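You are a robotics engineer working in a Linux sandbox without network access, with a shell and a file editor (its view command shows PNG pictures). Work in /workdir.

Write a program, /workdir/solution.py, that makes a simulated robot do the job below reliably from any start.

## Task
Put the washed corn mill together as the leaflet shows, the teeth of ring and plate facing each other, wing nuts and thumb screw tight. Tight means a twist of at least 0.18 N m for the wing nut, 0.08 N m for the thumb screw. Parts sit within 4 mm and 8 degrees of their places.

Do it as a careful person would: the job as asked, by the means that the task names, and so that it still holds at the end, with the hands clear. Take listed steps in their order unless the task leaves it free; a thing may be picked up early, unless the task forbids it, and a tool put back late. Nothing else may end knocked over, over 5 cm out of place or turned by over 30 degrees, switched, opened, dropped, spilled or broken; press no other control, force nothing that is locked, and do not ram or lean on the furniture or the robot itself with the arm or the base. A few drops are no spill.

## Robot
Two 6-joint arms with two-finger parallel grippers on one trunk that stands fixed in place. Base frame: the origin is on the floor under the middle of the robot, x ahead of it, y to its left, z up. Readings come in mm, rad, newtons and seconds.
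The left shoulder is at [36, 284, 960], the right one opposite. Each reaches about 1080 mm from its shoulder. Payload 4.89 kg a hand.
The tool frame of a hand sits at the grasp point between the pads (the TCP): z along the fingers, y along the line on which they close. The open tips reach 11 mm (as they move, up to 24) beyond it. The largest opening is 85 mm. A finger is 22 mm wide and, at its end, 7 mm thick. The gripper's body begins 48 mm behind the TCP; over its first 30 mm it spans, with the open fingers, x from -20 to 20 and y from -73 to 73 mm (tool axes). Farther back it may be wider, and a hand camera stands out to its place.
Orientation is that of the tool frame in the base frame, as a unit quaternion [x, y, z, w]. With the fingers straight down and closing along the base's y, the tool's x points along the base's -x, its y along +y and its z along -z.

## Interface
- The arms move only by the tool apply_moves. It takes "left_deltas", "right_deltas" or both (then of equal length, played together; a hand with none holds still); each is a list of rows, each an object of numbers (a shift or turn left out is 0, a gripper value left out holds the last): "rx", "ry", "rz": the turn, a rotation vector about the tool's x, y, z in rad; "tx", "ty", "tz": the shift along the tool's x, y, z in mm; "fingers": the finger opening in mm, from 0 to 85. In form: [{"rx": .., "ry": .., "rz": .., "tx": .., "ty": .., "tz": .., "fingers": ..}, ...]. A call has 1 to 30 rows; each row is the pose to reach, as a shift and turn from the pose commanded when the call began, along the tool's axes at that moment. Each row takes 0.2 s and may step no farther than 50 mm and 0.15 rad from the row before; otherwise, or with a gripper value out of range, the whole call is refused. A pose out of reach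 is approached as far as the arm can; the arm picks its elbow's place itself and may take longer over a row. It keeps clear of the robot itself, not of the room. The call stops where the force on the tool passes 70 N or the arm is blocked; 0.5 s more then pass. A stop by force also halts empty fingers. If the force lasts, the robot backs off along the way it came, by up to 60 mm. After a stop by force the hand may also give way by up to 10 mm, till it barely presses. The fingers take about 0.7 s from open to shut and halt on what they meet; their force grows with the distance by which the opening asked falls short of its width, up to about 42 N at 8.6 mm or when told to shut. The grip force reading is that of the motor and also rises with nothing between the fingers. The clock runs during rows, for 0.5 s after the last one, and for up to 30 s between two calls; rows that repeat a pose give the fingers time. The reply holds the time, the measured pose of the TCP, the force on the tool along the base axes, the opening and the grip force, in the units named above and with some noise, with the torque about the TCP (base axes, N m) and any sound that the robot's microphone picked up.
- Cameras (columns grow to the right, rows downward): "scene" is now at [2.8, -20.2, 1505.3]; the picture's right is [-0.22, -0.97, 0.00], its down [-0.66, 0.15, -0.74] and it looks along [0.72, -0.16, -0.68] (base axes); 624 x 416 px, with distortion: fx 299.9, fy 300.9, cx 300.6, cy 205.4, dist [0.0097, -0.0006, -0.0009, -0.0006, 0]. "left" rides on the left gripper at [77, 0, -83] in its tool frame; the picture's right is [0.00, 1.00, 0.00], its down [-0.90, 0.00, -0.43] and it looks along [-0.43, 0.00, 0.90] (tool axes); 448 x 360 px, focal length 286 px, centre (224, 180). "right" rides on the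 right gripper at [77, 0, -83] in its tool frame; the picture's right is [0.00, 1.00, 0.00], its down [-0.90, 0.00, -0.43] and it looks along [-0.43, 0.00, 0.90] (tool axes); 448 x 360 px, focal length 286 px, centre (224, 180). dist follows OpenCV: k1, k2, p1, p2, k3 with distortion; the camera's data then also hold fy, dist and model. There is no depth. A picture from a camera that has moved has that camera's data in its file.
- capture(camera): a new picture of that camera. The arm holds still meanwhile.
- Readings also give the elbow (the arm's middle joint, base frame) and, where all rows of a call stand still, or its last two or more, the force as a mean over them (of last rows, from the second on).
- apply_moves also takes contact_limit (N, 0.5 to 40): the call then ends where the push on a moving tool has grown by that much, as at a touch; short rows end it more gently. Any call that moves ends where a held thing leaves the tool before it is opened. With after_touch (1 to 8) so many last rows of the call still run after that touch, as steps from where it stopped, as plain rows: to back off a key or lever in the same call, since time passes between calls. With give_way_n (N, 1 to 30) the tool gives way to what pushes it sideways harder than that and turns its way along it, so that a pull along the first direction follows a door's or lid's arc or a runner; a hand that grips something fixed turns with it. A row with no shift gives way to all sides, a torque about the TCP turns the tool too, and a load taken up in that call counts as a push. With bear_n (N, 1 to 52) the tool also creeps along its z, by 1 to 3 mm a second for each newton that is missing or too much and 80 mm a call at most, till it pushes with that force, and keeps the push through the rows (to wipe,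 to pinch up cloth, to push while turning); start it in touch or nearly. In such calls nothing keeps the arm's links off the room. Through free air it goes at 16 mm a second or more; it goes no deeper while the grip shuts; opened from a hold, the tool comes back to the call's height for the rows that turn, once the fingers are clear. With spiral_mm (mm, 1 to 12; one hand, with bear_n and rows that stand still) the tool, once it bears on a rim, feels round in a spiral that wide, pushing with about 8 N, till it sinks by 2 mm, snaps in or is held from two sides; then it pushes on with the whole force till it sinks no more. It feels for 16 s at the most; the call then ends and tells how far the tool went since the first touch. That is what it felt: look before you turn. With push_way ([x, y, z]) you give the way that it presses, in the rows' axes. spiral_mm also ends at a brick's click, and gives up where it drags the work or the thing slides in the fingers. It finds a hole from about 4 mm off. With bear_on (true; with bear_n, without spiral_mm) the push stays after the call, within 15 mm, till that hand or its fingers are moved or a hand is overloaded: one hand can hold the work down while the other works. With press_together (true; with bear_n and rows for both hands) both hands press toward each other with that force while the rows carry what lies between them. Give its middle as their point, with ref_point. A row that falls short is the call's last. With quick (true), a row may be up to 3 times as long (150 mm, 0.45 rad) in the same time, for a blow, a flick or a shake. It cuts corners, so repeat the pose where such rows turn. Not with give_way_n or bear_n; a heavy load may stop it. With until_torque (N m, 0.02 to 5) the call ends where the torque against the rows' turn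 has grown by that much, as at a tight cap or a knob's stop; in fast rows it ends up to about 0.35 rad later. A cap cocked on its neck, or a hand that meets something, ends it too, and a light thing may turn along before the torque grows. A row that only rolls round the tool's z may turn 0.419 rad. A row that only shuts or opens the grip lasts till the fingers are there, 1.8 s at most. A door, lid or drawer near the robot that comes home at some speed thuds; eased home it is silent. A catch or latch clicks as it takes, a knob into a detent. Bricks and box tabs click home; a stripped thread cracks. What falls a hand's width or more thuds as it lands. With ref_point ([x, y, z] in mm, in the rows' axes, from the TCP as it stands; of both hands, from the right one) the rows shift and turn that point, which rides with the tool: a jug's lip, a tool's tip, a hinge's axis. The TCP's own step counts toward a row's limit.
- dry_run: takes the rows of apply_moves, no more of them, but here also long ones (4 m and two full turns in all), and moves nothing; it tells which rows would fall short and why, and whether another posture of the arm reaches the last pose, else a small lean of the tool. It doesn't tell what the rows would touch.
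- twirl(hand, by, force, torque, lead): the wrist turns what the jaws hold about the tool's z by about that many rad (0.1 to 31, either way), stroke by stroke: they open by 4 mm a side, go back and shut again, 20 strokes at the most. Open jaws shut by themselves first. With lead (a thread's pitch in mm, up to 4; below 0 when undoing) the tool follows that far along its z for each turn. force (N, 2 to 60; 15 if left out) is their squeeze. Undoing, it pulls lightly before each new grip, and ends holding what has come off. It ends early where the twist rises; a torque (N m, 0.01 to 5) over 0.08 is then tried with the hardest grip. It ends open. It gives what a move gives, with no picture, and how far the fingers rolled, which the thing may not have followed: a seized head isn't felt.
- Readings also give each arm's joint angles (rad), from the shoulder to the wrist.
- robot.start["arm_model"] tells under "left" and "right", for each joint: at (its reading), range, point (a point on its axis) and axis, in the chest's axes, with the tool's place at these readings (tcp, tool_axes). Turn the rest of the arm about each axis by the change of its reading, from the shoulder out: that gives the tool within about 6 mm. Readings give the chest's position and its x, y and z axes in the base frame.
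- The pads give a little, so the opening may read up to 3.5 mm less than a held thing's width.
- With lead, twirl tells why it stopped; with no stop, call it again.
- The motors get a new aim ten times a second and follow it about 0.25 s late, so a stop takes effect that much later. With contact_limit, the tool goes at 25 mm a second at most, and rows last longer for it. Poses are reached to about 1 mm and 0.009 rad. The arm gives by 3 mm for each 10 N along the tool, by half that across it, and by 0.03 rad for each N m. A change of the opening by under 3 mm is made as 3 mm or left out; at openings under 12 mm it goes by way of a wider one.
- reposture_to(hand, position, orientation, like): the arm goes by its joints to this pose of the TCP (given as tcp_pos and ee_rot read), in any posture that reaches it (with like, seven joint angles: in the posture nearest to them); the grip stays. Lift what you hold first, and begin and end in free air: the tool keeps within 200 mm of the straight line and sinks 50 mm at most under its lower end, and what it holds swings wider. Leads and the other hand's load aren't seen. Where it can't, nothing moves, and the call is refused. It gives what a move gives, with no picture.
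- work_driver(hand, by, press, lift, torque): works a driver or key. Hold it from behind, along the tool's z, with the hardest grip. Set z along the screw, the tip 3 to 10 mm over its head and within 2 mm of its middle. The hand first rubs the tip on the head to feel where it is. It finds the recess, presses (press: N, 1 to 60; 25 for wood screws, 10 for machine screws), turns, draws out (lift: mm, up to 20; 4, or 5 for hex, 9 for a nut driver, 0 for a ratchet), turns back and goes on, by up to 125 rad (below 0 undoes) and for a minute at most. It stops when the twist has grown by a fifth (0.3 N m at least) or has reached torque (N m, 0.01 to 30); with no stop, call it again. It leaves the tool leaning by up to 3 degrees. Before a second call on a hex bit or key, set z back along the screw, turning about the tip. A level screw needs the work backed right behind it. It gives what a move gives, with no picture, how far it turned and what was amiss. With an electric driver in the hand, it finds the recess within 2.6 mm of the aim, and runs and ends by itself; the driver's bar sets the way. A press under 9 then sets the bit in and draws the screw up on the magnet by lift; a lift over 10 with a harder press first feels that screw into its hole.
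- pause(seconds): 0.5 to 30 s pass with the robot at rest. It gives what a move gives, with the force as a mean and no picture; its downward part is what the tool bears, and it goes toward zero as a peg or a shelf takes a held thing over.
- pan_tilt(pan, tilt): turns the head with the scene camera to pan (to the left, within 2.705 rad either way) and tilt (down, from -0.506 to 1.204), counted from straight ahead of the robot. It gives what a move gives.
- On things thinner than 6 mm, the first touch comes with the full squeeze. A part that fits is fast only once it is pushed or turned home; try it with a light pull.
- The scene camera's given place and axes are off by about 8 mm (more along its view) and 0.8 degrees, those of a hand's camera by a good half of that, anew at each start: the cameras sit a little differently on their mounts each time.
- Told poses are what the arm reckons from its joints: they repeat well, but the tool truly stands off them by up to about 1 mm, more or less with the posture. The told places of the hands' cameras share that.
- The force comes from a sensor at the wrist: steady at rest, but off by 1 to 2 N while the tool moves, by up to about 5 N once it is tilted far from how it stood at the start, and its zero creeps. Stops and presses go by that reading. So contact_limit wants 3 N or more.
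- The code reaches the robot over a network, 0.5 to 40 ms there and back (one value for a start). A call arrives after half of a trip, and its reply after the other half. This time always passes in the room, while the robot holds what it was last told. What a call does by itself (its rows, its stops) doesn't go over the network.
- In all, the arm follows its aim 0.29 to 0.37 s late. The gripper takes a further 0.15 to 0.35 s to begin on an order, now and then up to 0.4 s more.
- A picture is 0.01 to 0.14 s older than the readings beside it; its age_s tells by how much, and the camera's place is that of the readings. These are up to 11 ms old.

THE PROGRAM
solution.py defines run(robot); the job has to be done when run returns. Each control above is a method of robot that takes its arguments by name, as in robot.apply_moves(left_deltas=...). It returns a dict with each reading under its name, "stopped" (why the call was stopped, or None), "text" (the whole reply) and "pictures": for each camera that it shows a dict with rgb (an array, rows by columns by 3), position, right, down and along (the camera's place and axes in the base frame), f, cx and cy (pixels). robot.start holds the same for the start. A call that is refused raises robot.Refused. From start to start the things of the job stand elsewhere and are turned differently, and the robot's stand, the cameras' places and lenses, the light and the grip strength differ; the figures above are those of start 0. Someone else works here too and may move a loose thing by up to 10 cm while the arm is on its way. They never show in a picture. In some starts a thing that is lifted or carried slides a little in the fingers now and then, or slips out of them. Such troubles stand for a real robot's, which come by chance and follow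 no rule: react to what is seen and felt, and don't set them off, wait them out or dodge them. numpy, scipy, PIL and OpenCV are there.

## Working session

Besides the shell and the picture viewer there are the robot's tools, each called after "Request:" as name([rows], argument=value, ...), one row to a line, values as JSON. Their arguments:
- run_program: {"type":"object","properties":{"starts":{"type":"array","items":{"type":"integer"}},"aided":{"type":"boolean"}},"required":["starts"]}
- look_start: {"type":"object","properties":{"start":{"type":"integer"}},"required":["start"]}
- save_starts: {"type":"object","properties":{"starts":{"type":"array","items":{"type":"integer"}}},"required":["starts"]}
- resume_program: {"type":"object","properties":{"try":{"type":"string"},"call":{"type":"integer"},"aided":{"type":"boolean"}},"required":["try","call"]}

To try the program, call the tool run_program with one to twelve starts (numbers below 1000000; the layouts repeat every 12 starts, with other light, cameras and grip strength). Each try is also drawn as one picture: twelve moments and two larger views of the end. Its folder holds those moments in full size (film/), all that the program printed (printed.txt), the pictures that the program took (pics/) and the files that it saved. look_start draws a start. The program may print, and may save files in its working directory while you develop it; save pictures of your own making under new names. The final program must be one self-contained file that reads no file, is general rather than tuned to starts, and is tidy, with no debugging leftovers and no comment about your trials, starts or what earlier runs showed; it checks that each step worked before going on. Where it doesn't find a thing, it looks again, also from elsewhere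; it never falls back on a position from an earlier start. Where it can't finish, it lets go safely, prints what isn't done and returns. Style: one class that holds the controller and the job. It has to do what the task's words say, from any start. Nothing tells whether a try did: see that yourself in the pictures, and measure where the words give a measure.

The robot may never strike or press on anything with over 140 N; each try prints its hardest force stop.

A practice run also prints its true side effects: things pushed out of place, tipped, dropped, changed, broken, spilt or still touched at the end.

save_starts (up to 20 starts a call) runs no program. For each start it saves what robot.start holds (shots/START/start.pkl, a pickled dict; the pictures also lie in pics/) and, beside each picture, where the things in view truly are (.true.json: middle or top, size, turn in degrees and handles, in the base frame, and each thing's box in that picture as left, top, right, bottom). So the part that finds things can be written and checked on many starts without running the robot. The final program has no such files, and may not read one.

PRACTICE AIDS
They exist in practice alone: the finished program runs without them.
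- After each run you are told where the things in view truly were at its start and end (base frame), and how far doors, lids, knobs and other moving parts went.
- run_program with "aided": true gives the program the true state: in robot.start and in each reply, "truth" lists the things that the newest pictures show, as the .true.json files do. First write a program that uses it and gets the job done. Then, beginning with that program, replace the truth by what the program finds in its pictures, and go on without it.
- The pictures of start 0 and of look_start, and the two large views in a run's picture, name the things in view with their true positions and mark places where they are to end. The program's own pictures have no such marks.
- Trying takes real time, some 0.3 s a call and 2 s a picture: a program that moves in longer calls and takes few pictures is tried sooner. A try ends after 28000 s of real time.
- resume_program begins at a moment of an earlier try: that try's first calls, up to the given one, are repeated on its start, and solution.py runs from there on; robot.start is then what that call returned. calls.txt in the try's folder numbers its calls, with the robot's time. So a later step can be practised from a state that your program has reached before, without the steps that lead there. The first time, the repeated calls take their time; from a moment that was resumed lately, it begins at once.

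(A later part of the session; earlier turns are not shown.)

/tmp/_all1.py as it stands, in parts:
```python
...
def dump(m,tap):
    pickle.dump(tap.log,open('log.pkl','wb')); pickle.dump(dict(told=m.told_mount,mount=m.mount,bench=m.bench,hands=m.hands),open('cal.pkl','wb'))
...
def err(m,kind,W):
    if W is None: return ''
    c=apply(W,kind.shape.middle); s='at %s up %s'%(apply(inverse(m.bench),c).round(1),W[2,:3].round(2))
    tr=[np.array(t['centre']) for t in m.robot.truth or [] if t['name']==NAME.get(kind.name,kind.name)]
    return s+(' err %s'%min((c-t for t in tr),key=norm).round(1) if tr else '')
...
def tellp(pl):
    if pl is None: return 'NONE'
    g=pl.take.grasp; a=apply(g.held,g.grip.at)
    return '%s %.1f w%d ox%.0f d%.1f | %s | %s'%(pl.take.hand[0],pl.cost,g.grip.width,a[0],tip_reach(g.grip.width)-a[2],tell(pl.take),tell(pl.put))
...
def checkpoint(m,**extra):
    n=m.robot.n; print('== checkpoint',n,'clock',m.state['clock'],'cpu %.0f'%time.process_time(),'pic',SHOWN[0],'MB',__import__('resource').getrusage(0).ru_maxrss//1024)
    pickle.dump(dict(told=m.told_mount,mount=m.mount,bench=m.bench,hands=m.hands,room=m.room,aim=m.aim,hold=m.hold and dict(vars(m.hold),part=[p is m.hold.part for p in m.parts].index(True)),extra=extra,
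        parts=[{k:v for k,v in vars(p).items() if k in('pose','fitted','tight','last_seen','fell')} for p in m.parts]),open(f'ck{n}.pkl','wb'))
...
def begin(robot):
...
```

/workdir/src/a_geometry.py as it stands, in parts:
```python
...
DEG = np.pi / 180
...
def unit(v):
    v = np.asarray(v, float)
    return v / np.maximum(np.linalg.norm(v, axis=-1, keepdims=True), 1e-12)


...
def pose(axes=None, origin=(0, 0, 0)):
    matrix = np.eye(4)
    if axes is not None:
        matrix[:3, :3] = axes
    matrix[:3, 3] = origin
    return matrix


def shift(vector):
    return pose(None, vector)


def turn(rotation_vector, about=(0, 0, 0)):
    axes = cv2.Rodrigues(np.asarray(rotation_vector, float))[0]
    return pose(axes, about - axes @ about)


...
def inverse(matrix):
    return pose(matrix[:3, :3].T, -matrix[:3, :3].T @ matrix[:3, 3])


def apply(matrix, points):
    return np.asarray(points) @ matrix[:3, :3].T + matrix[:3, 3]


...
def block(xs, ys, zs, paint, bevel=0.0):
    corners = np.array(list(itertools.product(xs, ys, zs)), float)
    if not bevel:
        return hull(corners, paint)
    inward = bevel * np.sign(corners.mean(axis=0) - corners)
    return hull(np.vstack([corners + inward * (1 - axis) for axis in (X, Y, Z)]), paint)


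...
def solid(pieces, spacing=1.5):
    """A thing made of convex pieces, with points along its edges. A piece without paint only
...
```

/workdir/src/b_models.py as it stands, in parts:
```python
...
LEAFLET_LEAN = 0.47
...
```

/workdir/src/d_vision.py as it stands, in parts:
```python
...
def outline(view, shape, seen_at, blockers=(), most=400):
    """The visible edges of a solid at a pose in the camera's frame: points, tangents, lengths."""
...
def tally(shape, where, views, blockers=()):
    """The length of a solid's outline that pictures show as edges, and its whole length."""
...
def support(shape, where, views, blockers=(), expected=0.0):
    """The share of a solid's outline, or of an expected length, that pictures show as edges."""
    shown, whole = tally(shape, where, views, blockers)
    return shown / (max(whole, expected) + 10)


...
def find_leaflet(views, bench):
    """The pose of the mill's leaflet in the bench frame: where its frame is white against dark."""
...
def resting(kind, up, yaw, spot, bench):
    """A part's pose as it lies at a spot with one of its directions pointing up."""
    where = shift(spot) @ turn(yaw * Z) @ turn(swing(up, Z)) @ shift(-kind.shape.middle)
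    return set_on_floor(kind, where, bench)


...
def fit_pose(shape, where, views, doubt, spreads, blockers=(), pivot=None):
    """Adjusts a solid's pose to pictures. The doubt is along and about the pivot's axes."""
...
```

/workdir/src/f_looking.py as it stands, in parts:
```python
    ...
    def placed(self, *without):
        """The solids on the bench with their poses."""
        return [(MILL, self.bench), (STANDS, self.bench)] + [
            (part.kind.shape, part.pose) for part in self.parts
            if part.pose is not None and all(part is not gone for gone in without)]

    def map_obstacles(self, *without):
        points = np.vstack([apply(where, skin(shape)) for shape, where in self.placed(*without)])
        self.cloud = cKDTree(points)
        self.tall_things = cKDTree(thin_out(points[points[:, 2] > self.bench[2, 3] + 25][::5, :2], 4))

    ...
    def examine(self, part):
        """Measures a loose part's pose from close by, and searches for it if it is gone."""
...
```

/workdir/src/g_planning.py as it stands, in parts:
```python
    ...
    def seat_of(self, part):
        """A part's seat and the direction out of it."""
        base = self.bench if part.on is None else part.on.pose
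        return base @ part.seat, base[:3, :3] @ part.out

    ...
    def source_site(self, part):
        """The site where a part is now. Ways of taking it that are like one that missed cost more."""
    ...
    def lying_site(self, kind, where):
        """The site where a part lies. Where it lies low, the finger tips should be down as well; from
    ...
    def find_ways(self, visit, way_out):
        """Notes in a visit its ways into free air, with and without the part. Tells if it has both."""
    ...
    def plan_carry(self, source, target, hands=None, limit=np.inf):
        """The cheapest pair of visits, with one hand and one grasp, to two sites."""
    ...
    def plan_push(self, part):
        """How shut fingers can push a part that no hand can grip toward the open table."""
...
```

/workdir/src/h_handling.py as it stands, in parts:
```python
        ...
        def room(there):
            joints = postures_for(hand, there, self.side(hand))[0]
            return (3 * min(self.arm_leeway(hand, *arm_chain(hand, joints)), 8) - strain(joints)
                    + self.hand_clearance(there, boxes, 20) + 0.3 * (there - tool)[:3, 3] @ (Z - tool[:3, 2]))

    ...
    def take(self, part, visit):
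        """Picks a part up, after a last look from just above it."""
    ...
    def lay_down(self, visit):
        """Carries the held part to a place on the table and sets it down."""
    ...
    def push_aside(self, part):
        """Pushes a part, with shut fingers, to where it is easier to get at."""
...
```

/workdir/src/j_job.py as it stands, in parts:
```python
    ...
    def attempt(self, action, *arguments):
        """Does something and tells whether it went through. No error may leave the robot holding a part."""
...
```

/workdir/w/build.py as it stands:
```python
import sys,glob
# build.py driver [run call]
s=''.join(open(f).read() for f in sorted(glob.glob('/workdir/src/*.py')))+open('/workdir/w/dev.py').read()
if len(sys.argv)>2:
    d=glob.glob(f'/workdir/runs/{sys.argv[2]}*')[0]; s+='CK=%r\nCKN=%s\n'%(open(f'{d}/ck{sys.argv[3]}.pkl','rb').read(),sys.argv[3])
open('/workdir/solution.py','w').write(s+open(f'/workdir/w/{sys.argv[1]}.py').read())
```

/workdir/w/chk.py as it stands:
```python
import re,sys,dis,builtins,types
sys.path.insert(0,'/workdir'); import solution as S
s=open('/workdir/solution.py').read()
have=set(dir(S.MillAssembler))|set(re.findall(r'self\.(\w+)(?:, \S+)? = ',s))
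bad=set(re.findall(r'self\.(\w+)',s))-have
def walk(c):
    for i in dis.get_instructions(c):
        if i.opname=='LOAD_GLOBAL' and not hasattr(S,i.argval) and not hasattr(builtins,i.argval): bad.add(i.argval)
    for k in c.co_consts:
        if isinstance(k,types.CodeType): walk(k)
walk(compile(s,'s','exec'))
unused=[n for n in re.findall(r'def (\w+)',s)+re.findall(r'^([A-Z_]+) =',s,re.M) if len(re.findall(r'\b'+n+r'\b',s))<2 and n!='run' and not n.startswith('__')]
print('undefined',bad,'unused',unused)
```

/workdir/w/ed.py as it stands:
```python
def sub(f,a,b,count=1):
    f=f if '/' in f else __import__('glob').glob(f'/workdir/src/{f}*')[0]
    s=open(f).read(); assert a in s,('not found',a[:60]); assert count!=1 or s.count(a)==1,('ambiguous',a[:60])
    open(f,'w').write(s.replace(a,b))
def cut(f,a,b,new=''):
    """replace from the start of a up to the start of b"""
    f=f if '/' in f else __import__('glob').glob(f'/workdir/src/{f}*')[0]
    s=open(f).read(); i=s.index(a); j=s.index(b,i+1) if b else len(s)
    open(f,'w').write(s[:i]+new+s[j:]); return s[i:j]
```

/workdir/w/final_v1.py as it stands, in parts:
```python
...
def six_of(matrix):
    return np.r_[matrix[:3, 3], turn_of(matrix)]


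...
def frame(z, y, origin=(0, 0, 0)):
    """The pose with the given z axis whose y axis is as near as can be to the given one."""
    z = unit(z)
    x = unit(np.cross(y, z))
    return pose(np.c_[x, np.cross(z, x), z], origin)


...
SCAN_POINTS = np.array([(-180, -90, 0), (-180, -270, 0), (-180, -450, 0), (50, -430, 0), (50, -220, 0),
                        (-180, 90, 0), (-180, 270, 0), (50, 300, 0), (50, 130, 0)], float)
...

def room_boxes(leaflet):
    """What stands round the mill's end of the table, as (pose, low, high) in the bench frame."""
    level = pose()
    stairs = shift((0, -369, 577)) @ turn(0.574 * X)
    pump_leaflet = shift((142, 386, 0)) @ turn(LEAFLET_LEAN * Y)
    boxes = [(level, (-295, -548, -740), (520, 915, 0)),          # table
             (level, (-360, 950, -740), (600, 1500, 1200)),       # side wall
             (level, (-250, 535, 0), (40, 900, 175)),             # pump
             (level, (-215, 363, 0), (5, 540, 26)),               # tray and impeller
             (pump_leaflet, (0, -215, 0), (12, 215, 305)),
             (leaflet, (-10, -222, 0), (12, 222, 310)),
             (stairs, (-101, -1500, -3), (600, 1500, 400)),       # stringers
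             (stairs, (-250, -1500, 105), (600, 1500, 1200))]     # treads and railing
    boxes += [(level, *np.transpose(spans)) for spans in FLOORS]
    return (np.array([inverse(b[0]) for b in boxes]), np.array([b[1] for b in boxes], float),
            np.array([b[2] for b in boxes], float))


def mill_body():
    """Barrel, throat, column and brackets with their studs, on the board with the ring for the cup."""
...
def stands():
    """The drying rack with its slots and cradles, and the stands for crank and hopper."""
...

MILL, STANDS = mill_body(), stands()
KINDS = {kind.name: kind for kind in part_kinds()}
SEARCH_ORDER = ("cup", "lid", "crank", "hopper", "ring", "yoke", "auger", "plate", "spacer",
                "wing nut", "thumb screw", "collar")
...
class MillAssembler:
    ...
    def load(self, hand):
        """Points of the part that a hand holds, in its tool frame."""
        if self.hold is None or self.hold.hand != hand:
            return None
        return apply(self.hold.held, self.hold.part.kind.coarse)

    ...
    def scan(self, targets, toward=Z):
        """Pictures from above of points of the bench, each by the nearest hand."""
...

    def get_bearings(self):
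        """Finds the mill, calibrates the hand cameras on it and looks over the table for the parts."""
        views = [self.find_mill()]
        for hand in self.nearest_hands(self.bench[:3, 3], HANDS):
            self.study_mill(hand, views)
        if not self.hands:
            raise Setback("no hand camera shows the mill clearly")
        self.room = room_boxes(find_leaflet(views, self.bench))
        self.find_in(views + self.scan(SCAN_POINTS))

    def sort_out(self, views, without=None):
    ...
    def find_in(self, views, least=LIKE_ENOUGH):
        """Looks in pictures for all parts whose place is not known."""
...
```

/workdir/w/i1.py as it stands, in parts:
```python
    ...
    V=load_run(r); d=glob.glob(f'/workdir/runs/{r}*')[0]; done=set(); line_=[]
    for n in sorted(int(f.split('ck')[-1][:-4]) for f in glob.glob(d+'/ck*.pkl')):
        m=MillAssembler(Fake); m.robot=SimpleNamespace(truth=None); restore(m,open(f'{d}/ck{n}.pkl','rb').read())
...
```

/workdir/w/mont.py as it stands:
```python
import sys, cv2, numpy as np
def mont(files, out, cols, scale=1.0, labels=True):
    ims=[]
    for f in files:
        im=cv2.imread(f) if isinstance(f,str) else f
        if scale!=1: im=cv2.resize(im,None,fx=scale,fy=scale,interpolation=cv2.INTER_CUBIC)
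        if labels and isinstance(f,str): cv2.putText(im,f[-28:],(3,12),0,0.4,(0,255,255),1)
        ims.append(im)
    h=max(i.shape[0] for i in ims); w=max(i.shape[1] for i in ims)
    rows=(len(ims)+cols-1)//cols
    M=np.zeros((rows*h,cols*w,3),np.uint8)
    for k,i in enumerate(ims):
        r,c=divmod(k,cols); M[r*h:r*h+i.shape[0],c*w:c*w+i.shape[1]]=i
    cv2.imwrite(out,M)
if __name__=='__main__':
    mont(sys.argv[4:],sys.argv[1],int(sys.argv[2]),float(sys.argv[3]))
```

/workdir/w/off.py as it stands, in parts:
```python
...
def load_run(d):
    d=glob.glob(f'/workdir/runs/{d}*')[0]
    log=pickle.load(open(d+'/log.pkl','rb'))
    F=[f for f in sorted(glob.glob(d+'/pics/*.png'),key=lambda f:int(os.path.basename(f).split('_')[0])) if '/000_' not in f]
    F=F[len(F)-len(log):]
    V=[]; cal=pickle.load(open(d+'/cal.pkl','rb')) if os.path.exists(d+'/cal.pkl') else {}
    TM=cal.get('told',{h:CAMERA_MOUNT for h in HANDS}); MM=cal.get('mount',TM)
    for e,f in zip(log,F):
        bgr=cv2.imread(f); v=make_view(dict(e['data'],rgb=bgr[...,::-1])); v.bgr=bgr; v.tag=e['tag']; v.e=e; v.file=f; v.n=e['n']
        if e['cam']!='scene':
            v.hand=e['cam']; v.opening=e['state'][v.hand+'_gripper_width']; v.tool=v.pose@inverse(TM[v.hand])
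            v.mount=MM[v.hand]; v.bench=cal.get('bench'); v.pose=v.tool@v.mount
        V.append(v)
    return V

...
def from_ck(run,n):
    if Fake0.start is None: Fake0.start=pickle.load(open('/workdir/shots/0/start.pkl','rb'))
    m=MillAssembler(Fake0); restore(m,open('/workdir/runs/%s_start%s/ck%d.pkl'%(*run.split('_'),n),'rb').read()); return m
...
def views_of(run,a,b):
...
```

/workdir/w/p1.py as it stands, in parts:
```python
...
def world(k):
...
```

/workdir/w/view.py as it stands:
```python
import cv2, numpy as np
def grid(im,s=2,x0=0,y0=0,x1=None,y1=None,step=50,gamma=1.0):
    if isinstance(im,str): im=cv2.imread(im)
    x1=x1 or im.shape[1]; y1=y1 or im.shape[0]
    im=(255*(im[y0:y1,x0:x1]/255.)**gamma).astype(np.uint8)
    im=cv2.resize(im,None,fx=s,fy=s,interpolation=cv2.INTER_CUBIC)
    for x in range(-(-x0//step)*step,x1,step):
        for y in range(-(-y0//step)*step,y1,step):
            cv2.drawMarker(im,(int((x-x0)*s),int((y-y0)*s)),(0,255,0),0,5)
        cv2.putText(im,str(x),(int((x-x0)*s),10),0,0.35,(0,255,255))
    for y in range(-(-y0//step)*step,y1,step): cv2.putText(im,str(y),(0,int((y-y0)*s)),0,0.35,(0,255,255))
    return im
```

View /workdir/w/a.png

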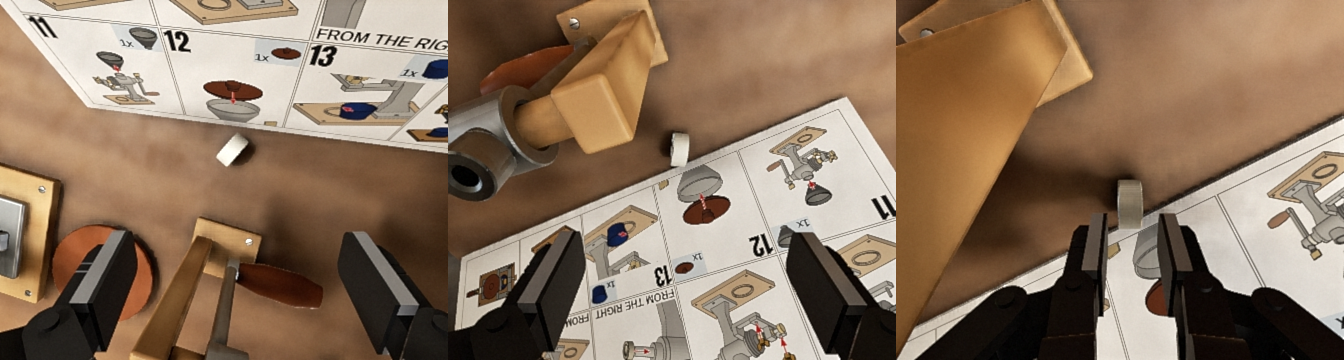

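```bash
cd /workdir && sed -n 1,12p w/p1.py && cat > w/mc3.py <<'EOF'
# round parts against the leaflet's foot: mc3.py seeds
exec(open('/workdir/w/p1.py').read().split("if __name__")[0])
import builtins
def print(*a,**k): pass
for seed in eval(sys.argv[1]):
    R=np.random.default_rng(seed); k=R.choice([0,2,3,4,5,6,7,8,9,10,11]); i=(7,3,7,1)[seed%4]; m=world(k)
    for p in m.parts[:i]: p.pose=m.seat_of(p)[0]; p.fitted=True
    p=m.parts[i]; m.map_obstacles(p); Lf=m.bench@inverse(m.room[0][5])
    while True:
        s=apply(Lf,(0,R.uniform(-200,210),0)); s[2]=750
        W=resting(p.kind,X if i!=1 else Z,R.uniform(0,7),s,m.bench); n=unit(Lf[:3,0]*(1,1,0))
        W=shift(-n*(apply(inverse(Lf)@W,p.kind.coarse)[:,0].max()+R.uniform(0,4))/(n@Lf[:3,0]))@W
        if m.cloud.query(apply(W,p.kind.coarse))[0].min()>3: break
    p.pose=W; o=[]; t=time.time()
    for margin in (10,4):
        m.room[1][5,0]=-margin; m.map_obstacles(p); src=m.source_site(p)
        if m.plan_carry(src,src): o.append('take'); break
        try: m.plan_push(p); o.append('push')
        except Setback: o.append('NONE')
    builtins.print(seed,'L%d'%k,p.kind.name,apply(inverse(m.bench),W[:3,3])[:2].round(),*o,'%.0fs'%(time.time()-t),flush=True)
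EOF
export OMP_NUM_THREADS=1; (timeout 500 python w/mc3.py "range(0,24)" > /tmp/m1.txt 2>&1 & timeout 500 python w/mc3.py "range(24,48)" > /tmp/m2.txt 2>&1; wait); cat /tmp/m1.txt /tmp/m2.txt | awk '/\] take/{n++;next}{print}END{print n" taken at once"}'
```

```text
exec(open('/workdir/w/off.py').read())
class Fake:
    start=pickle.load(open('/workdir/shots/0/start.pkl','rb'))
def world(k):
    d=pickle.load(open(f'/workdir/w/lay{k}.pkl','rb')); m=MillAssembler(Fake); m.bench=d['bench']; m.room=room_boxes(d['leaflet'])
    m.hands=['left'] if k==4 else list(HANDS); F=list(d['found'])
    for p in m.parts:
        i=[n for n,_ in F].index(p.kind.name); W=F.pop(i)[1]
        if k==8 and p.kind.name=='spacer': W=resting(p.kind,X,(-66+180)*DEG,np.array((680.5,-313,750)),m.bench)
        pts=apply(W,p.kind.points); dz=(floor_under(m.bench,pts)-pts[:,2]).max()
        if p.kind.name=='ring': W=m.bench@RING_IN_RACK
        p.pose=shift(dz*Z)@W if dz>-3 else W
Traceback (most recent call last):
  File "/workdir/w/mc3.py", line 6, in <module>
    R=np.random.default_rng(seed); k=R.choice([0,2,3,4,5,6,7,8,9,10,11]); i=(7,3,7,1)[seed%4]; m=world(k)
                                                                                                 ~~~~~^^^
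  File "<string>", line 11, in world
NameError: name 'RING_IN_RACK' is not defined
Traceback (most recent call last):
  File "/workdir/w/mc3.py", line 6, in <module>
    R=np.random.default_rng(seed); k=R.choice([0,2,3,4,5,6,7,8,9,10,11]); i=(7,3,7,1)[seed%4]; m=world(k)
                                                                                                 ~~~~~^^^
  File "<string>", line 11, in world
NameError: name 'RING_IN_RACK' is not defined
 taken at once
```

```bash
cd /workdir && sed -i "s/RING_IN_RACK/STANDS_HOLD['ring']/" w/p1.py; export OMP_NUM_THREADS=1; (timeout 540 python w/mc3.py "range(0,24)" > /tmp/m1.txt 2>&1 & timeout 540 python w/mc3.py "range(24,48)" > /tmp/m2.txt 2>&1; wait); cat /tmp/m1.txt /tmp/m2.txt | awk '/\] take/{n++;next}{print}END{print n" taken at once"}'
```

```text
0 L10 spacer [ 224. -383.] NONE take 2s
1 L6 collar [246. -20.] NONE NONE 2s
2 L10 spacer [ 219. -372.] NONE take 2s
3 L9 ring [ 139. -370.] push push 4s
4 L8 spacer [ 143. -311.] push push 22s
5 L8 collar [ 109. -194.] NONE take 10s
6 L5 spacer [ 289. -264.] NONE NONE 1s
7 L11 ring [217. -67.] NONE NONE 1s
8 L8 spacer [  86. -124.] NONE take 16s
9 L5 collar [ 288. -287.] NONE NONE 1s
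10 L9 spacer [ 158. -389.] NONE take 6s
11 L2 ring [ 125. -241.] NONE take 2s
12 L7 spacer [164. -36.] NONE NONE 2s
13 L10 collar [ 170. -149.] NONE take 5s
14 L2 spacer [ 128. -300.] NONE NONE 18s
15 L11 ring [ 222. -100.] NONE NONE 1s
16 L6 spacer [ 250. -233.] NONE NONE 1s
17 L9 collar [ 148. -406.] push take 10s
18 L10 spacer [ 183. -204.] NONE take 9s
19 L7 ring [146. -46.] NONE NONE 1s
20 L10 spacer [ 204. -307.] NONE take 5s
21 L4 collar [ 270. -227.] NONE push 6s
22 L9 spacer [ 152. -391.] push take 12s
23 L0 ring [ 252. -207.] NONE NONE 1s
24 L5 spacer [ 286. -238.] NONE NONE 2s
25 L6 collar [ 251. -410.] push take 4s
26 L10 spacer [ 224. -398.] NONE take 2s
27 L0 ring [ 210. -335.] NONE push 2s
28 L8 spacer [ 100. -163.] NONE take 25s
29 L11 collar [ 261. -222.] NONE NONE 1s
30 L2 spacer [ 135. -273.] NONE NONE 15s
31 L7 ring [ 182. -396.] push push 4s
32 L10 spacer [ 195. -262.] NONE take 2s
33 L10 collar [ 196. -264.] NONE take 2s
34 L0 spacer [ 297. -122.] NONE NONE 1s
35 L2 ring [ 118. -257.] NONE NONE 5s
36 L5 spacer [ 290. -241.] NONE NONE 1s
37 L2 collar [ 155. -180.] NONE take 8s
38 L3 spacer [ 168. -434.] push take 9s
39 L11 ring [ 239. -212.] NONE NONE 1s
40 L7 spacer [ 178. -139.] NONE NONE 2s
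41 L8 collar [ 110. -210.] NONE take 15s
42 L0 spacer [ 245. -292.] NONE NONE 1s
45 L11 collar [ 257. -214.] NONE NONE 1s
46 L6 spacer [ 248. -378.] push take 5s
47 L2 ring [ 147. -139.] NONE NONE 5s
2 taken at once
```

```bash
cd /workdir && sed -n 1,7p w/off.py; sed -n 125,139p w/off.py; ls runs/033_start10*/pics 2>/dev/null | wc -l; cat > w/lf.py <<'EOF'
exec(open('/workdir/w/off.py').read())
def LEAF(w=210,h=297,z0=0): return solid([block((0,1),(-w,w),(z0,h),'paper')],3)
L0=LEAF()
for run in sys.argv[1].split(','):
    d='/workdir/runs/'+run.replace('_','_start'); ck=min(int(os.path.basename(f)[2:-4]) for f in glob.glob(d+'/ck*.pkl'))
    m=from_ck(run,ck); V=views_of(run,6,ck+1); V=[v for v in V if v.hand]
    W0=m.bench@inverse(m.room[0][5]); W1=m.bench@find_leaflet(V,m.bench)
    piv=W1@turn(-LEAFLET_LEAN*Y)
    t=time.time(); W=fit_pose(L0,W1,V,(8,8,3,1e-3,0.03,0.04),(8,5,3,2,1.2,0.8),m.placed()[:2],piv); t=time.time()-t
    B=inverse(m.bench)@W; lean=np.arccos(B[2,2])
    print(run,len(V),'pos',B[:3,3].round(1),'yaw %.1f lean %.3f'%(np.arctan2(-B[0,1],B[1,1])/DEG,lean),'sup %.2f'%support(L0,W,V,m.placed()[:2]),'old err',apply(inverse(W)@W0,[(0,-200,0),(0,200,0),(0,0,290)])[:,0].round(1),apply(inverse(W)@W1,[(0,-200,0),(0,200,0)])[:,0].round(1),'%.1fs'%t)
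    if len(sys.argv)>2:
        V=sorted(V,key=lambda v:-tally(L0,W,[v])[1])[:6]; ims=[]
        for v in V:
            im=v.image[...,::-1].astype(np.uint8).copy()
            for p in outline(v,L0,inverse(v.pose)@W,m.placed()[:2]).pixels[::2]: cv2.circle(im,tuple((p*16).astype(int)),12,(0,255,0),-1,cv2.LINE_AA,4)
            ims.append(im)
        cv2.imwrite('/workdir/w/a.png',np.vstack([np.hstack(ims[:3]),np.hstack(ims[3:])]))
EOF
sed -i '1a import os,time' w/lf.py; export OMP_NUM_THREADS=1; python w/lf.py 034_105,034_106,034_114,034_115,034_116,035_107,035_108,035_109,035_110,035_112; python w/lf.py 035_111 v
```

```text
import sys, glob, json, pickle, os, time
sys.path.insert(0,'/workdir/w')
src=''.join(open(f).read() for f in sorted(glob.glob('/workdir/src/*.py')))+open('/workdir/w/dev.py').read()
open(f'/tmp/_all{os.getpid()%4}.py','w').write(src)
exec(compile(src,f'/tmp/_all{os.getpid()%4}.py','exec'))
from mont import mont
from view import grid
def from_ck(run,n):
    if Fake0.start is None: Fake0.start=pickle.load(open('/workdir/shots/0/start.pkl','rb'))
    m=MillAssembler(Fake0); restore(m,open('/workdir/runs/%s_start%s/ck%d.pkl'%(*run.split('_'),n),'rb').read()); return m
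_RUNS={}
def views_of(run,a,b):
    d='/workdir/runs/%s_start%s'%tuple(run.split('_'))
    if d not in _RUNS:
        log=pickle.load(open(d+'/log.pkl','rb')); F=[f for f in sorted(glob.glob(d+'/pics/*.png'),key=lambda f:int(os.path.basename(f).split('_')[0])) if '/000_' not in f]
        _RUNS[d]=log,F[len(F)-len(log):],pickle.load(open(d+'/cal.pkl','rb'))
    log,F,cal=_RUNS[d]; V=[]
    for e,f in zip(log,F):
        if a<e['n']<=b and e['cam']!='scene':
            bgr=cv2.imread(f); v=make_view(dict(e['data'],rgb=bgr[...,::-1])); v.bgr=bgr; v.tag=e['tag']; v.e=e; v.n=e['n']
            v.hand=e['cam']; v.opening=e['state'][v.hand+'_gripper_width']; v.tool=v.pose@inverse(cal['told'][v.hand]); v.mount=cal['mount'][v.hand]; v.pose=v.tool@v.mount; V.append(v)
    return V
0
034_105 18 pos [ 194.7 -288.3    1.6] yaw -18.6 lean 0.481 sup 0.72 old err [-0.7  7.6  0.1] [-0.7  7.6] 0.1s
034_106 18 pos [ 204.4 -312.6    2.1] yaw 13.3 lean 0.517 sup 0.62 old err [  6.1   1.3 -10. ] [6.1 1.3] 0.1s
034_114 18 pos [ 237.8 -219.3    2.1] yaw 2.2 lean 0.491 sup 0.62 old err [-1.1  0.1 -6.5] [-1.1  0.1] 0.2s
034_115 18 pos [ 202.3 -239.     2.6] yaw 7.7 lean 0.512 sup 0.58 old err [ 5.6  3.1 -7.9] [5.6 3.1] 0.1s
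034_116 18 pos [ 134.1 -321.7    3.3] yaw 13.8 lean 0.522 sup 0.56 old err [  3.1   1.6 -12.9] [3.1 1.6] 0.1s
035_107 18 pos [ 273.  -237.2    1.4] yaw 9.5 lean 0.481 sup 0.55 old err [ 1.1 -2.3 -3.7] [ 1.1 -2.3] 0.1s
035_108 18 pos [ 242.8 -279.3    3.2] yaw -20.5 lean 0.487 sup 0.76 old err [ 1.4 -1.9 -5.1] [ 1.4 -1.9] 0.1s
035_109 18 pos [ 229.2 -259.5    2.9] yaw 17.5 lean 0.523 sup 0.64 old err [  4.1   0.9 -13. ] [4.1 0.9] 0.2s
035_110 18 pos [ 167.7 -276.1    1.4] yaw -10.5 lean 0.477 sup 0.60 old err [4.4 0.9 0.7] [4.4 0.9] 0.1s
035_112 17 pos [ 270.3 -289.6    1.8] yaw -7.1 lean 0.481 sup 0.74 old err [-0.8  5.1 -0.9] [ 0.1 -6.4] 0.1s
035_111 18 pos [ 168.7 -342.1    3.5] yaw 7.9 lean 0.491 sup 0.56 old err [ 3.2  2.4 -3.2] [3.2 2.4] 0.1s
```

View /workdir/w/a.png

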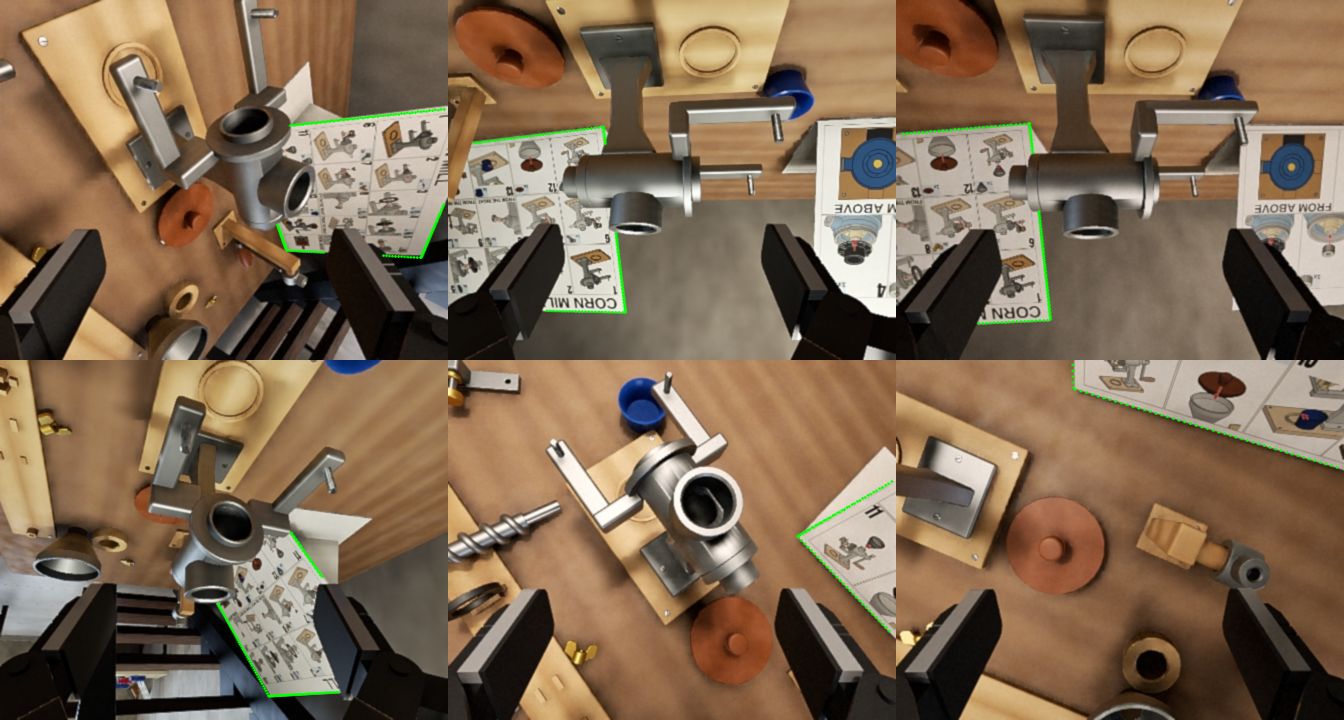

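```bash
cd /workdir && cat > /tmp/e5.py <<'EOF'
exec(open('/workdir/w/ed.py').read())
sub('b_','''def room_boxes(leaflet):
    """What stands round the mill's end of the table, as (pose, low, high) in the bench frame."""''','''def room_boxes(leaflet, doubt=10.0):
    """What stands round the mill's end of the table, as (pose, low, high) in the bench frame. The
    leaflet may be nearer than its pose says by the doubt."""''')
sub('b_','(leaflet, (-10, -222, 0), (12, 222, 310)),','(leaflet, (-doubt, -222, -3), (12, 222, 310)),')
sub('b_','''MILL, STANDS = mill_body(), stands()
''','''MILL, STANDS = mill_body(), stands()
LEAFLET = solid([block((0, 1), (-210, 210), (0, 297), "paper")], 3)
''')
sub('f_','''        self.room = room_boxes(find_leaflet(views, self.bench))
        self.find_in(views + self.scan(SCAN_POINTS))
''','''        leaflet = find_leaflet(views, self.bench)
        self.room = room_boxes(leaflet)
        views += self.scan(SCAN_POINTS)
        self.measure_leaflet(self.bench @ leaflet, views)
        self.find_in(views)
''')
sub('f_','''    def get_bearings(self):
''','''    def measure_leaflet(self, where, views):
        """Fits the leaflet's pose closely, so that the fingers can get at a part that lies against it."""
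        blockers = self.placed()[:2]
        where = fit_pose(LEAFLET, where, views, (8, 8, 3, 1e-3, 0.03, 0.04), (8, 5, 3, 2, 1.2, 0.8), blockers,
                         pivot=where @ turn(-LEAFLET_LEAN * Y))
        print("leaflet", round(support(LEAFLET, where, views, blockers), 2), six_of(inverse(self.bench) @ where))  #DBG
        if support(LEAFLET, where, views, blockers) > 0.48:
            self.room = room_boxes(inverse(self.bench) @ where, doubt=3.0)

    def get_bearings(self):
''')
EOF
python /tmp/e5.py; cat > w/lf2.py <<'EOF'
exec(open('/workdir/w/off.py').read())
for run in sys.argv[1].split(','):
    d='/workdir/runs/'+run.replace('_','_start'); ck=min(int(os.path.basename(f)[2:-4]) for f in glob.glob(d+'/ck*.pkl'))
    m=from_ck(run,ck); V=views_of(run,6,ck+1); W1=m.bench@inverse(m.room[0][5]); piv=W1@turn(-LEAFLET_LEAN*Y)
    F=lambda V:fit_pose(LEAFLET,W1,V,(8,8,3,1e-3,0.03,0.04),(8,5,3,2,1.2,0.8),m.placed()[:2],piv)
    W=F(V); C=[(0,-200,0),(0,200,0),(0,-200,290),(0,200,290)]
    print(run,*[apply(inverse(W)@F(v),C)[:,0].round(1) for v in (V[::2],V[1::2],[v for v in V if v.hand=='right'] or V)])
    k=int(run[4:])%12
    if k!=1:
        D=pickle.load(open(f'/workdir/w/lay{k}.pkl','rb')); D['leaflet']=inverse(m.bench)@W; pickle.dump(D,open(f'/workdir/w/lay{k}.pkl','wb'))
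EOF
export OMP_NUM_THREADS=1; python w/lf2.py 034_105,034_106,034_114,034_115,034_116,035_107,035_108,035_109,035_110,035_111,035_112; sed -i "s/room_boxes(d\['leaflet'\])/room_boxes(d['leaflet'],3.0)/" w/p1.py; sed -i 's/for margin in (10,4)/for margin in (3,)/' w/mc3.py;  (timeout 500 python w/mc3.py "range(0,24)" > /tmp/m1.txt 2>&1 & timeout 500 python w/mc3.py "range(24,48)" > /tmp/m2.txt 2>&1; wait); cat /tmp/m1.txt /tmp/m2.txt | awk '/\] take/{n++;next}{print}END{print n" taken at once"}'
```

```text
034_105 [ 0.1 -0.4  0.6  0.1] [ 0.  -0.7 -1.1 -1.8] [ 0.2  0.3 -1.  -1. ]
034_106 [-2.6 -1.5  0.1  1.2] [  2.2  -0.5  -7.4 -10.2] [1.  0.3 1.2 0.5]
034_114 [-2.8 -2.   5.9  6.7] [ 0.5 -0.1 -1.9 -2.5] [ 1.4 -0.   0.9 -0.5]
034_115 [-2.4 -1.8  1.1  1.7] [  2.    0.1  -8.1 -10. ] [ 1.6  0.4 -0.2 -1.3]
034_116 [-4.3 -1.9 -1.6  0.8] [-0.5 -0.4 -8.3 -8.2] [ 0.7 -0.5  1.6  0.4]
035_107 [-4.2 -3.2 11.  12.1] [-2.2 -1.  -1.6 -0.4] [-2.6 -1.   9.8 11.4]
035_108 [-0.  -0.9  1.3  0.4] [-0.9 -0.4 -0.9 -0.3] [0.3 0.3 0.9 0.9]
035_109 [-0.6 -0.3  0.2  0.5] [  1.6  -1.1  -8.3 -11. ] [-0.  -0.2 -0.  -0.3]
035_110 [ 0.3  0.2 -0.6 -0.8] [ 0.8 -0.5  0.8 -0.5] [ 0.1 -0.5  3.3  2.7]
035_111 [-5.6 -2.7  5.6  8.5] [ 0.1  0.4 -1.3 -1. ] [-0.1  0.1  8.8  9. ]
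035_112 [-2.2 -1.7  2.8  3.3] [ 0.7  0.2 -0.7 -1.2] [ 2.4  2.5 -0.5 -0.4]
1 L6 collar [216. -30.] NONE 1s
4 L8 spacer [ 123. -314.] push 16s
6 L5 spacer [ 289. -264.] NONE 0s
7 L11 ring [216. -77.] NONE 0s
9 L5 collar [ 288. -287.] NONE 0s
11 L2 ring [ 140. -266.] NONE 2s
12 L7 spacer [166. -54.] NONE 1s
15 L11 ring [ 222. -109.] NONE 0s
16 L6 spacer [ 228. -243.] NONE 1s
19 L7 ring [148. -65.] NONE 1s
23 L0 ring [ 236. -210.] NONE 0s
24 L5 spacer [ 286. -238.] NONE 1s
27 L0 ring [ 188. -335.] push 1s
29 L11 collar [ 262. -231.] NONE 0s
30 L2 spacer [ 151. -297.] push 7s
31 L7 ring [ 193. -414.] push 2s
34 L0 spacer [ 285. -127.] NONE 0s
35 L2 ring [ 133. -282.] NONE 1s
36 L5 spacer [ 290. -241.] NONE 1s
39 L11 ring [ 239. -221.] NONE 0s
42 L0 spacer [ 225. -294.] NONE 1s
45 L11 collar [ 257. -223.] NONE 1s
47 L2 ring [ 159. -164.] NONE 2s
25 taken at once
```

```bash
cd /workdir && cat > /tmp/e6.py <<'EOF'
exec(open('/workdir/w/ed.py').read())
sub('f_','''        """Fits the leaflet's pose closely, so that the fingers can get at a part that lies against it."""''','''        """Fits the leaflet's pose closely, so that the fingers can get at a part that lies at its foot.
        It is taken as a little steeper than it is, which leaves more room at its top."""''')
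sub('f_','room_boxes(inverse(self.bench) @ where, doubt=3.0)','room_boxes(inverse(self.bench) @ where @ turn(-0.03 * Y), doubt=3.0)')
EOF
python /tmp/e6.py; cat > w/t11.py <<'EOF'

def to_leaflet(m,p,R):
    m.examine(p); m.map_obstacles(p); Lf=m.bench@inverse(m.room[0][5]); src=m.source_site(p)
    for _ in range(25):
        s=apply(Lf,(0,R.uniform(-190,200),0)); s[2]=750
        W=resting(p.kind,X if abs(p.pose[2,2])<0.5 else Z,R.uniform(0,7),s,m.bench); n=unit(Lf[:3,0]*(1,1,0))
        W=shift(-n*(apply(inverse(Lf)@W,p.kind.coarse)[:,0].max()+2)/(n@Lf[:3,0]))@W
        if m.cloud.query(apply(W,p.kind.coarse))[0].min()<8 or apply(inverse(m.bench),W[:3,3])[1]<-470: continue
        pl=m.plan_carry(src,m.lying_site(p.kind,W))
        if pl: break
    else: return print('NO SITE')
    print('TO LEAFLET',p.kind.name,tellp(pl))
    for v in (pl.take,pl.put): m.find_ways(v,m.best_way_out)
    m.take(p,pl.take); m.lay_down(pl.put)
def pushed(m,p):
    m.examine(p); print('PUSH',p.kind.name); m.push_aside(p); print('expect',err(m,p.kind,p.pose)); m.examine(p)
def run(robot):
    m=begin(robot); R=np.random.default_rng(1)
    m.get_bearings(); checkpoint(m)
    for f,*a in [(to_leaflet,m,m.parts[7],R),(m.put_aside,m.parts[7]),(to_leaflet,m,m.parts[3],R),(pushed,m,m.parts[3]),(pushed,m,m.parts[2]),(pushed,m,m.parts[4]),(pushed,m,m.parts[5])]:
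        m.doubted=[]; m.attempt(m.recover); checkpoint(m); m.attempt(f,*a) or (m.attempt(m.recover) and m.attempt(f,*a))
    m.attempt(m.withdraw); dump(m,m.robot)
EOF
python w/build.py t11 && python w/chk.py
```

```text
undefined {'CKN'} unused ['assemble', 'true_world']
```

Request:
run_program(starts=[118,128,123], aided=true)

```text
start 118: the program ran to its end; ended at 506 s after 175 calls; force stops 0; side effects: none; picture: runs/037_start118/film.png
truly, at the start (base frame, mm): feed auger middle [652.0, 104.0, 764.0], turned 68.0 degrees; grinding ring middle [673.0, -109.0, 777.0], turned -90.0 degrees; grinding plate middle [979.0, -293.0, 749.0], turned 148.0 degrees; brass collar middle [688.0, -371.0, 759.0], turned -100.0 degrees; yoke middle [777.0, 79.0, 758.0], turned -154.0 degrees; nylon spacer middle [737.0, -424.0, 753.0], turned 3.0 degrees; crank middle [925.0, -459.0, 830.0], turned -90.0 degrees; hopper middle [833.0, -517.0, 778.0], turned -67.0 degrees; wooden hopper lid middle [839.0, -303.0, 757.0], turned 172.0 degrees; small enamel cup middle [885.0, 116.0, 757.0], turned 13.0 degrees; wing nut middle [647.0, -311.0, 755.0], turned 132.0 degrees; wing nut middle [707.0, -158.0, 755.0], turned 111.0 degrees; thumb screw middle [645.0, -547.0, 746.0], turned 94.0 degrees
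truly, at the end (base frame, mm): feed auger middle [652.0, 104.0, 764.0], turned 68.0 degrees; grinding ring middle [673.0, -109.0, 777.0], turned -90.0 degrees; grinding plate middle [923.0, -299.0, 749.0], turned 168.0 degrees; brass collar middle [1106.0, -580.0, 750.0], turned 21.0 degrees; yoke middle [780.0, 90.0, 758.0], turned -151.0 degrees; nylon spacer middle [751.0, -20.0, 753.0], turned 180.0 degrees; crank middle [925.0, -459.0, 830.0], turned -90.0 degrees; hopper middle [833.0, -517.0, 778.0], turned -67.0 degrees; wooden hopper lid middle [839.0, -303.0, 757.0], turned 172.0 degrees; small enamel cup middle [885.0, 116.0, 757.0], turned 13.0 degrees; wing nut middle [698.0, -338.0, 755.0], turned 112.0 degrees; wing nut middle [707.0, -158.0, 755.0], turned 111.0 degrees; thumb screw middle [645.0, -547.0, 746.0], turned 94.0 degrees

start 128: the program ran to its end; ended at 732 s after 223 calls; force stops 0; side effects: none; picture: runs/037_start128/film.png
truly, at the start (base frame, mm): feed auger middle [676.0, 135.0, 764.0], turned -90.0 degrees; grinding ring middle [673.0, -9.0, 777.0], turned -90.0 degrees; grinding plate middle [766.0, -55.0, 749.0], turned -7.0 degrees; brass collar middle [724.0, 23.0, 751.0], turned 89.0 degrees; yoke middle [1028.0, 43.0, 758.0], turned 71.0 degrees; nylon spacer middle [680.0, -313.0, 761.0], turned -66.0 degrees; crank middle [925.0, -359.0, 830.0], turned -90.0 degrees; hopper middle [716.0, -456.0, 778.0], turned -3.0 degrees; wooden hopper lid middle [845.0, -211.0, 757.0], turned 92.0 degrees; small enamel cup middle [760.0, 142.0, 757.0], turned 3.0 degrees; wing nut middle [750.0, -374.0, 747.0], turned 8.0 degrees; wing nut middle [674.0, -231.0, 755.0], turned -86.0 degrees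; thumb screw middle [735.0, -243.0, 746.0], turned -166.0 degrees; new brass impeller middle [700.0, 430.0, 752.0], turned -90.0 degrees; scrap tray middle [820.0, 390.0, 751.0], turned -90.0 degrees
truly, at the end (base frame, mm): feed auger middle [676.0, 135.0, 764.0], turned -90.0 degrees; grinding ring middle [673.0, -9.0, 777.0], turned -90.0 degrees; grinding plate middle [780.0, -78.0, 749.0], turned -98.0 degrees; brass collar middle [1021.0, -422.0, 750.0], turned -165.0 degrees; yoke middle [1012.0, 6.0, 758.0], turned 70.0 degrees; nylon spacer middle [751.0, -173.0, 753.0], turned -180.0 degrees; crank middle [925.0, -359.0, 830.0], turned -90.0 degrees; hopper middle [716.0, -456.0, 778.0], turned -3.0 degrees; wooden hopper lid middle [845.0, -211.0, 757.0], turned 92.0 degrees; small enamel cup middle [760.0, 142.0, 757.0], turned 3.0 degrees; wing nut middle [746.0, -350.0, 747.0], turned 13.0 degrees; wing nut middle [674.0, -231.0, 755.0], turned -86.0 degrees; thumb screw middle [735.0, -243.0, 746.0], turned -166.0 degrees

start 123: the program ran to its end; ended at 690 s after 226 calls; force stops 0; side effects: none; picture: runs/037_start123/film.png
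truly, at the start (base frame, mm): feed auger middle [704.0, -54.0, 764.0], turned 175.0 degrees; grinding ring middle [673.0, -109.0, 777.0], turned -90.0 degrees; grinding plate middle [673.0, 70.0, 776.0], turned -173.0 degrees; brass collar middle [604.0, 39.0, 750.0], turned -58.0 degrees; yoke middle [780.0, 121.0, 758.0], turned 54.0 degrees; nylon spacer middle [628.0, -222.0, 753.0], turned 106.0 degrees; crank middle [925.0, -459.0, 830.0], turned -90.0 degrees; hopper middle [741.0, -451.0, 778.0], turned 108.0 degrees; wooden hopper lid middle [868.0, -310.0, 757.0], turned 180.0 degrees; small enamel cup middle [947.0, -19.0, 757.0], turned -98.0 degrees; wing nut middle [617.0, -167.0, 747.0], turned -133.0 degrees; wing nut middle [722.0, -217.0, 747.0], turned 128.0 degrees; thumb screw middle [839.0, -545.0, 746.0], turned -50.0 degrees
truly, at the end (base frame, mm): feed auger middle [704.0, -54.0, 764.0], turned 175.0 degrees; grinding ring middle [673.0, -109.0, 777.0], turned -90.0 degrees; grinding plate middle [722.0, 73.0, 749.0], turned -168.0 degrees; yoke middle [781.0, 122.0, 758.0], turned 55.0 degrees; nylon spacer middle [788.0, 21.0, 753.0], turned 150.0 degrees; crank middle [925.0, -459.0, 830.0], turned -90.0 degrees; hopper middle [741.0, -451.0, 778.0], turned 108.0 degrees; wooden hopper lid middle [868.0, -310.0, 757.0], turned 180.0 degrees; small enamel cup middle [947.0, -19.0, 757.0], turned -98.0 degrees; wing nut middle [624.0, -190.0, 747.0], turned -122.0 degrees; wing nut middle [722.0, -217.0, 747.0], turned 128.0 degrees
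```

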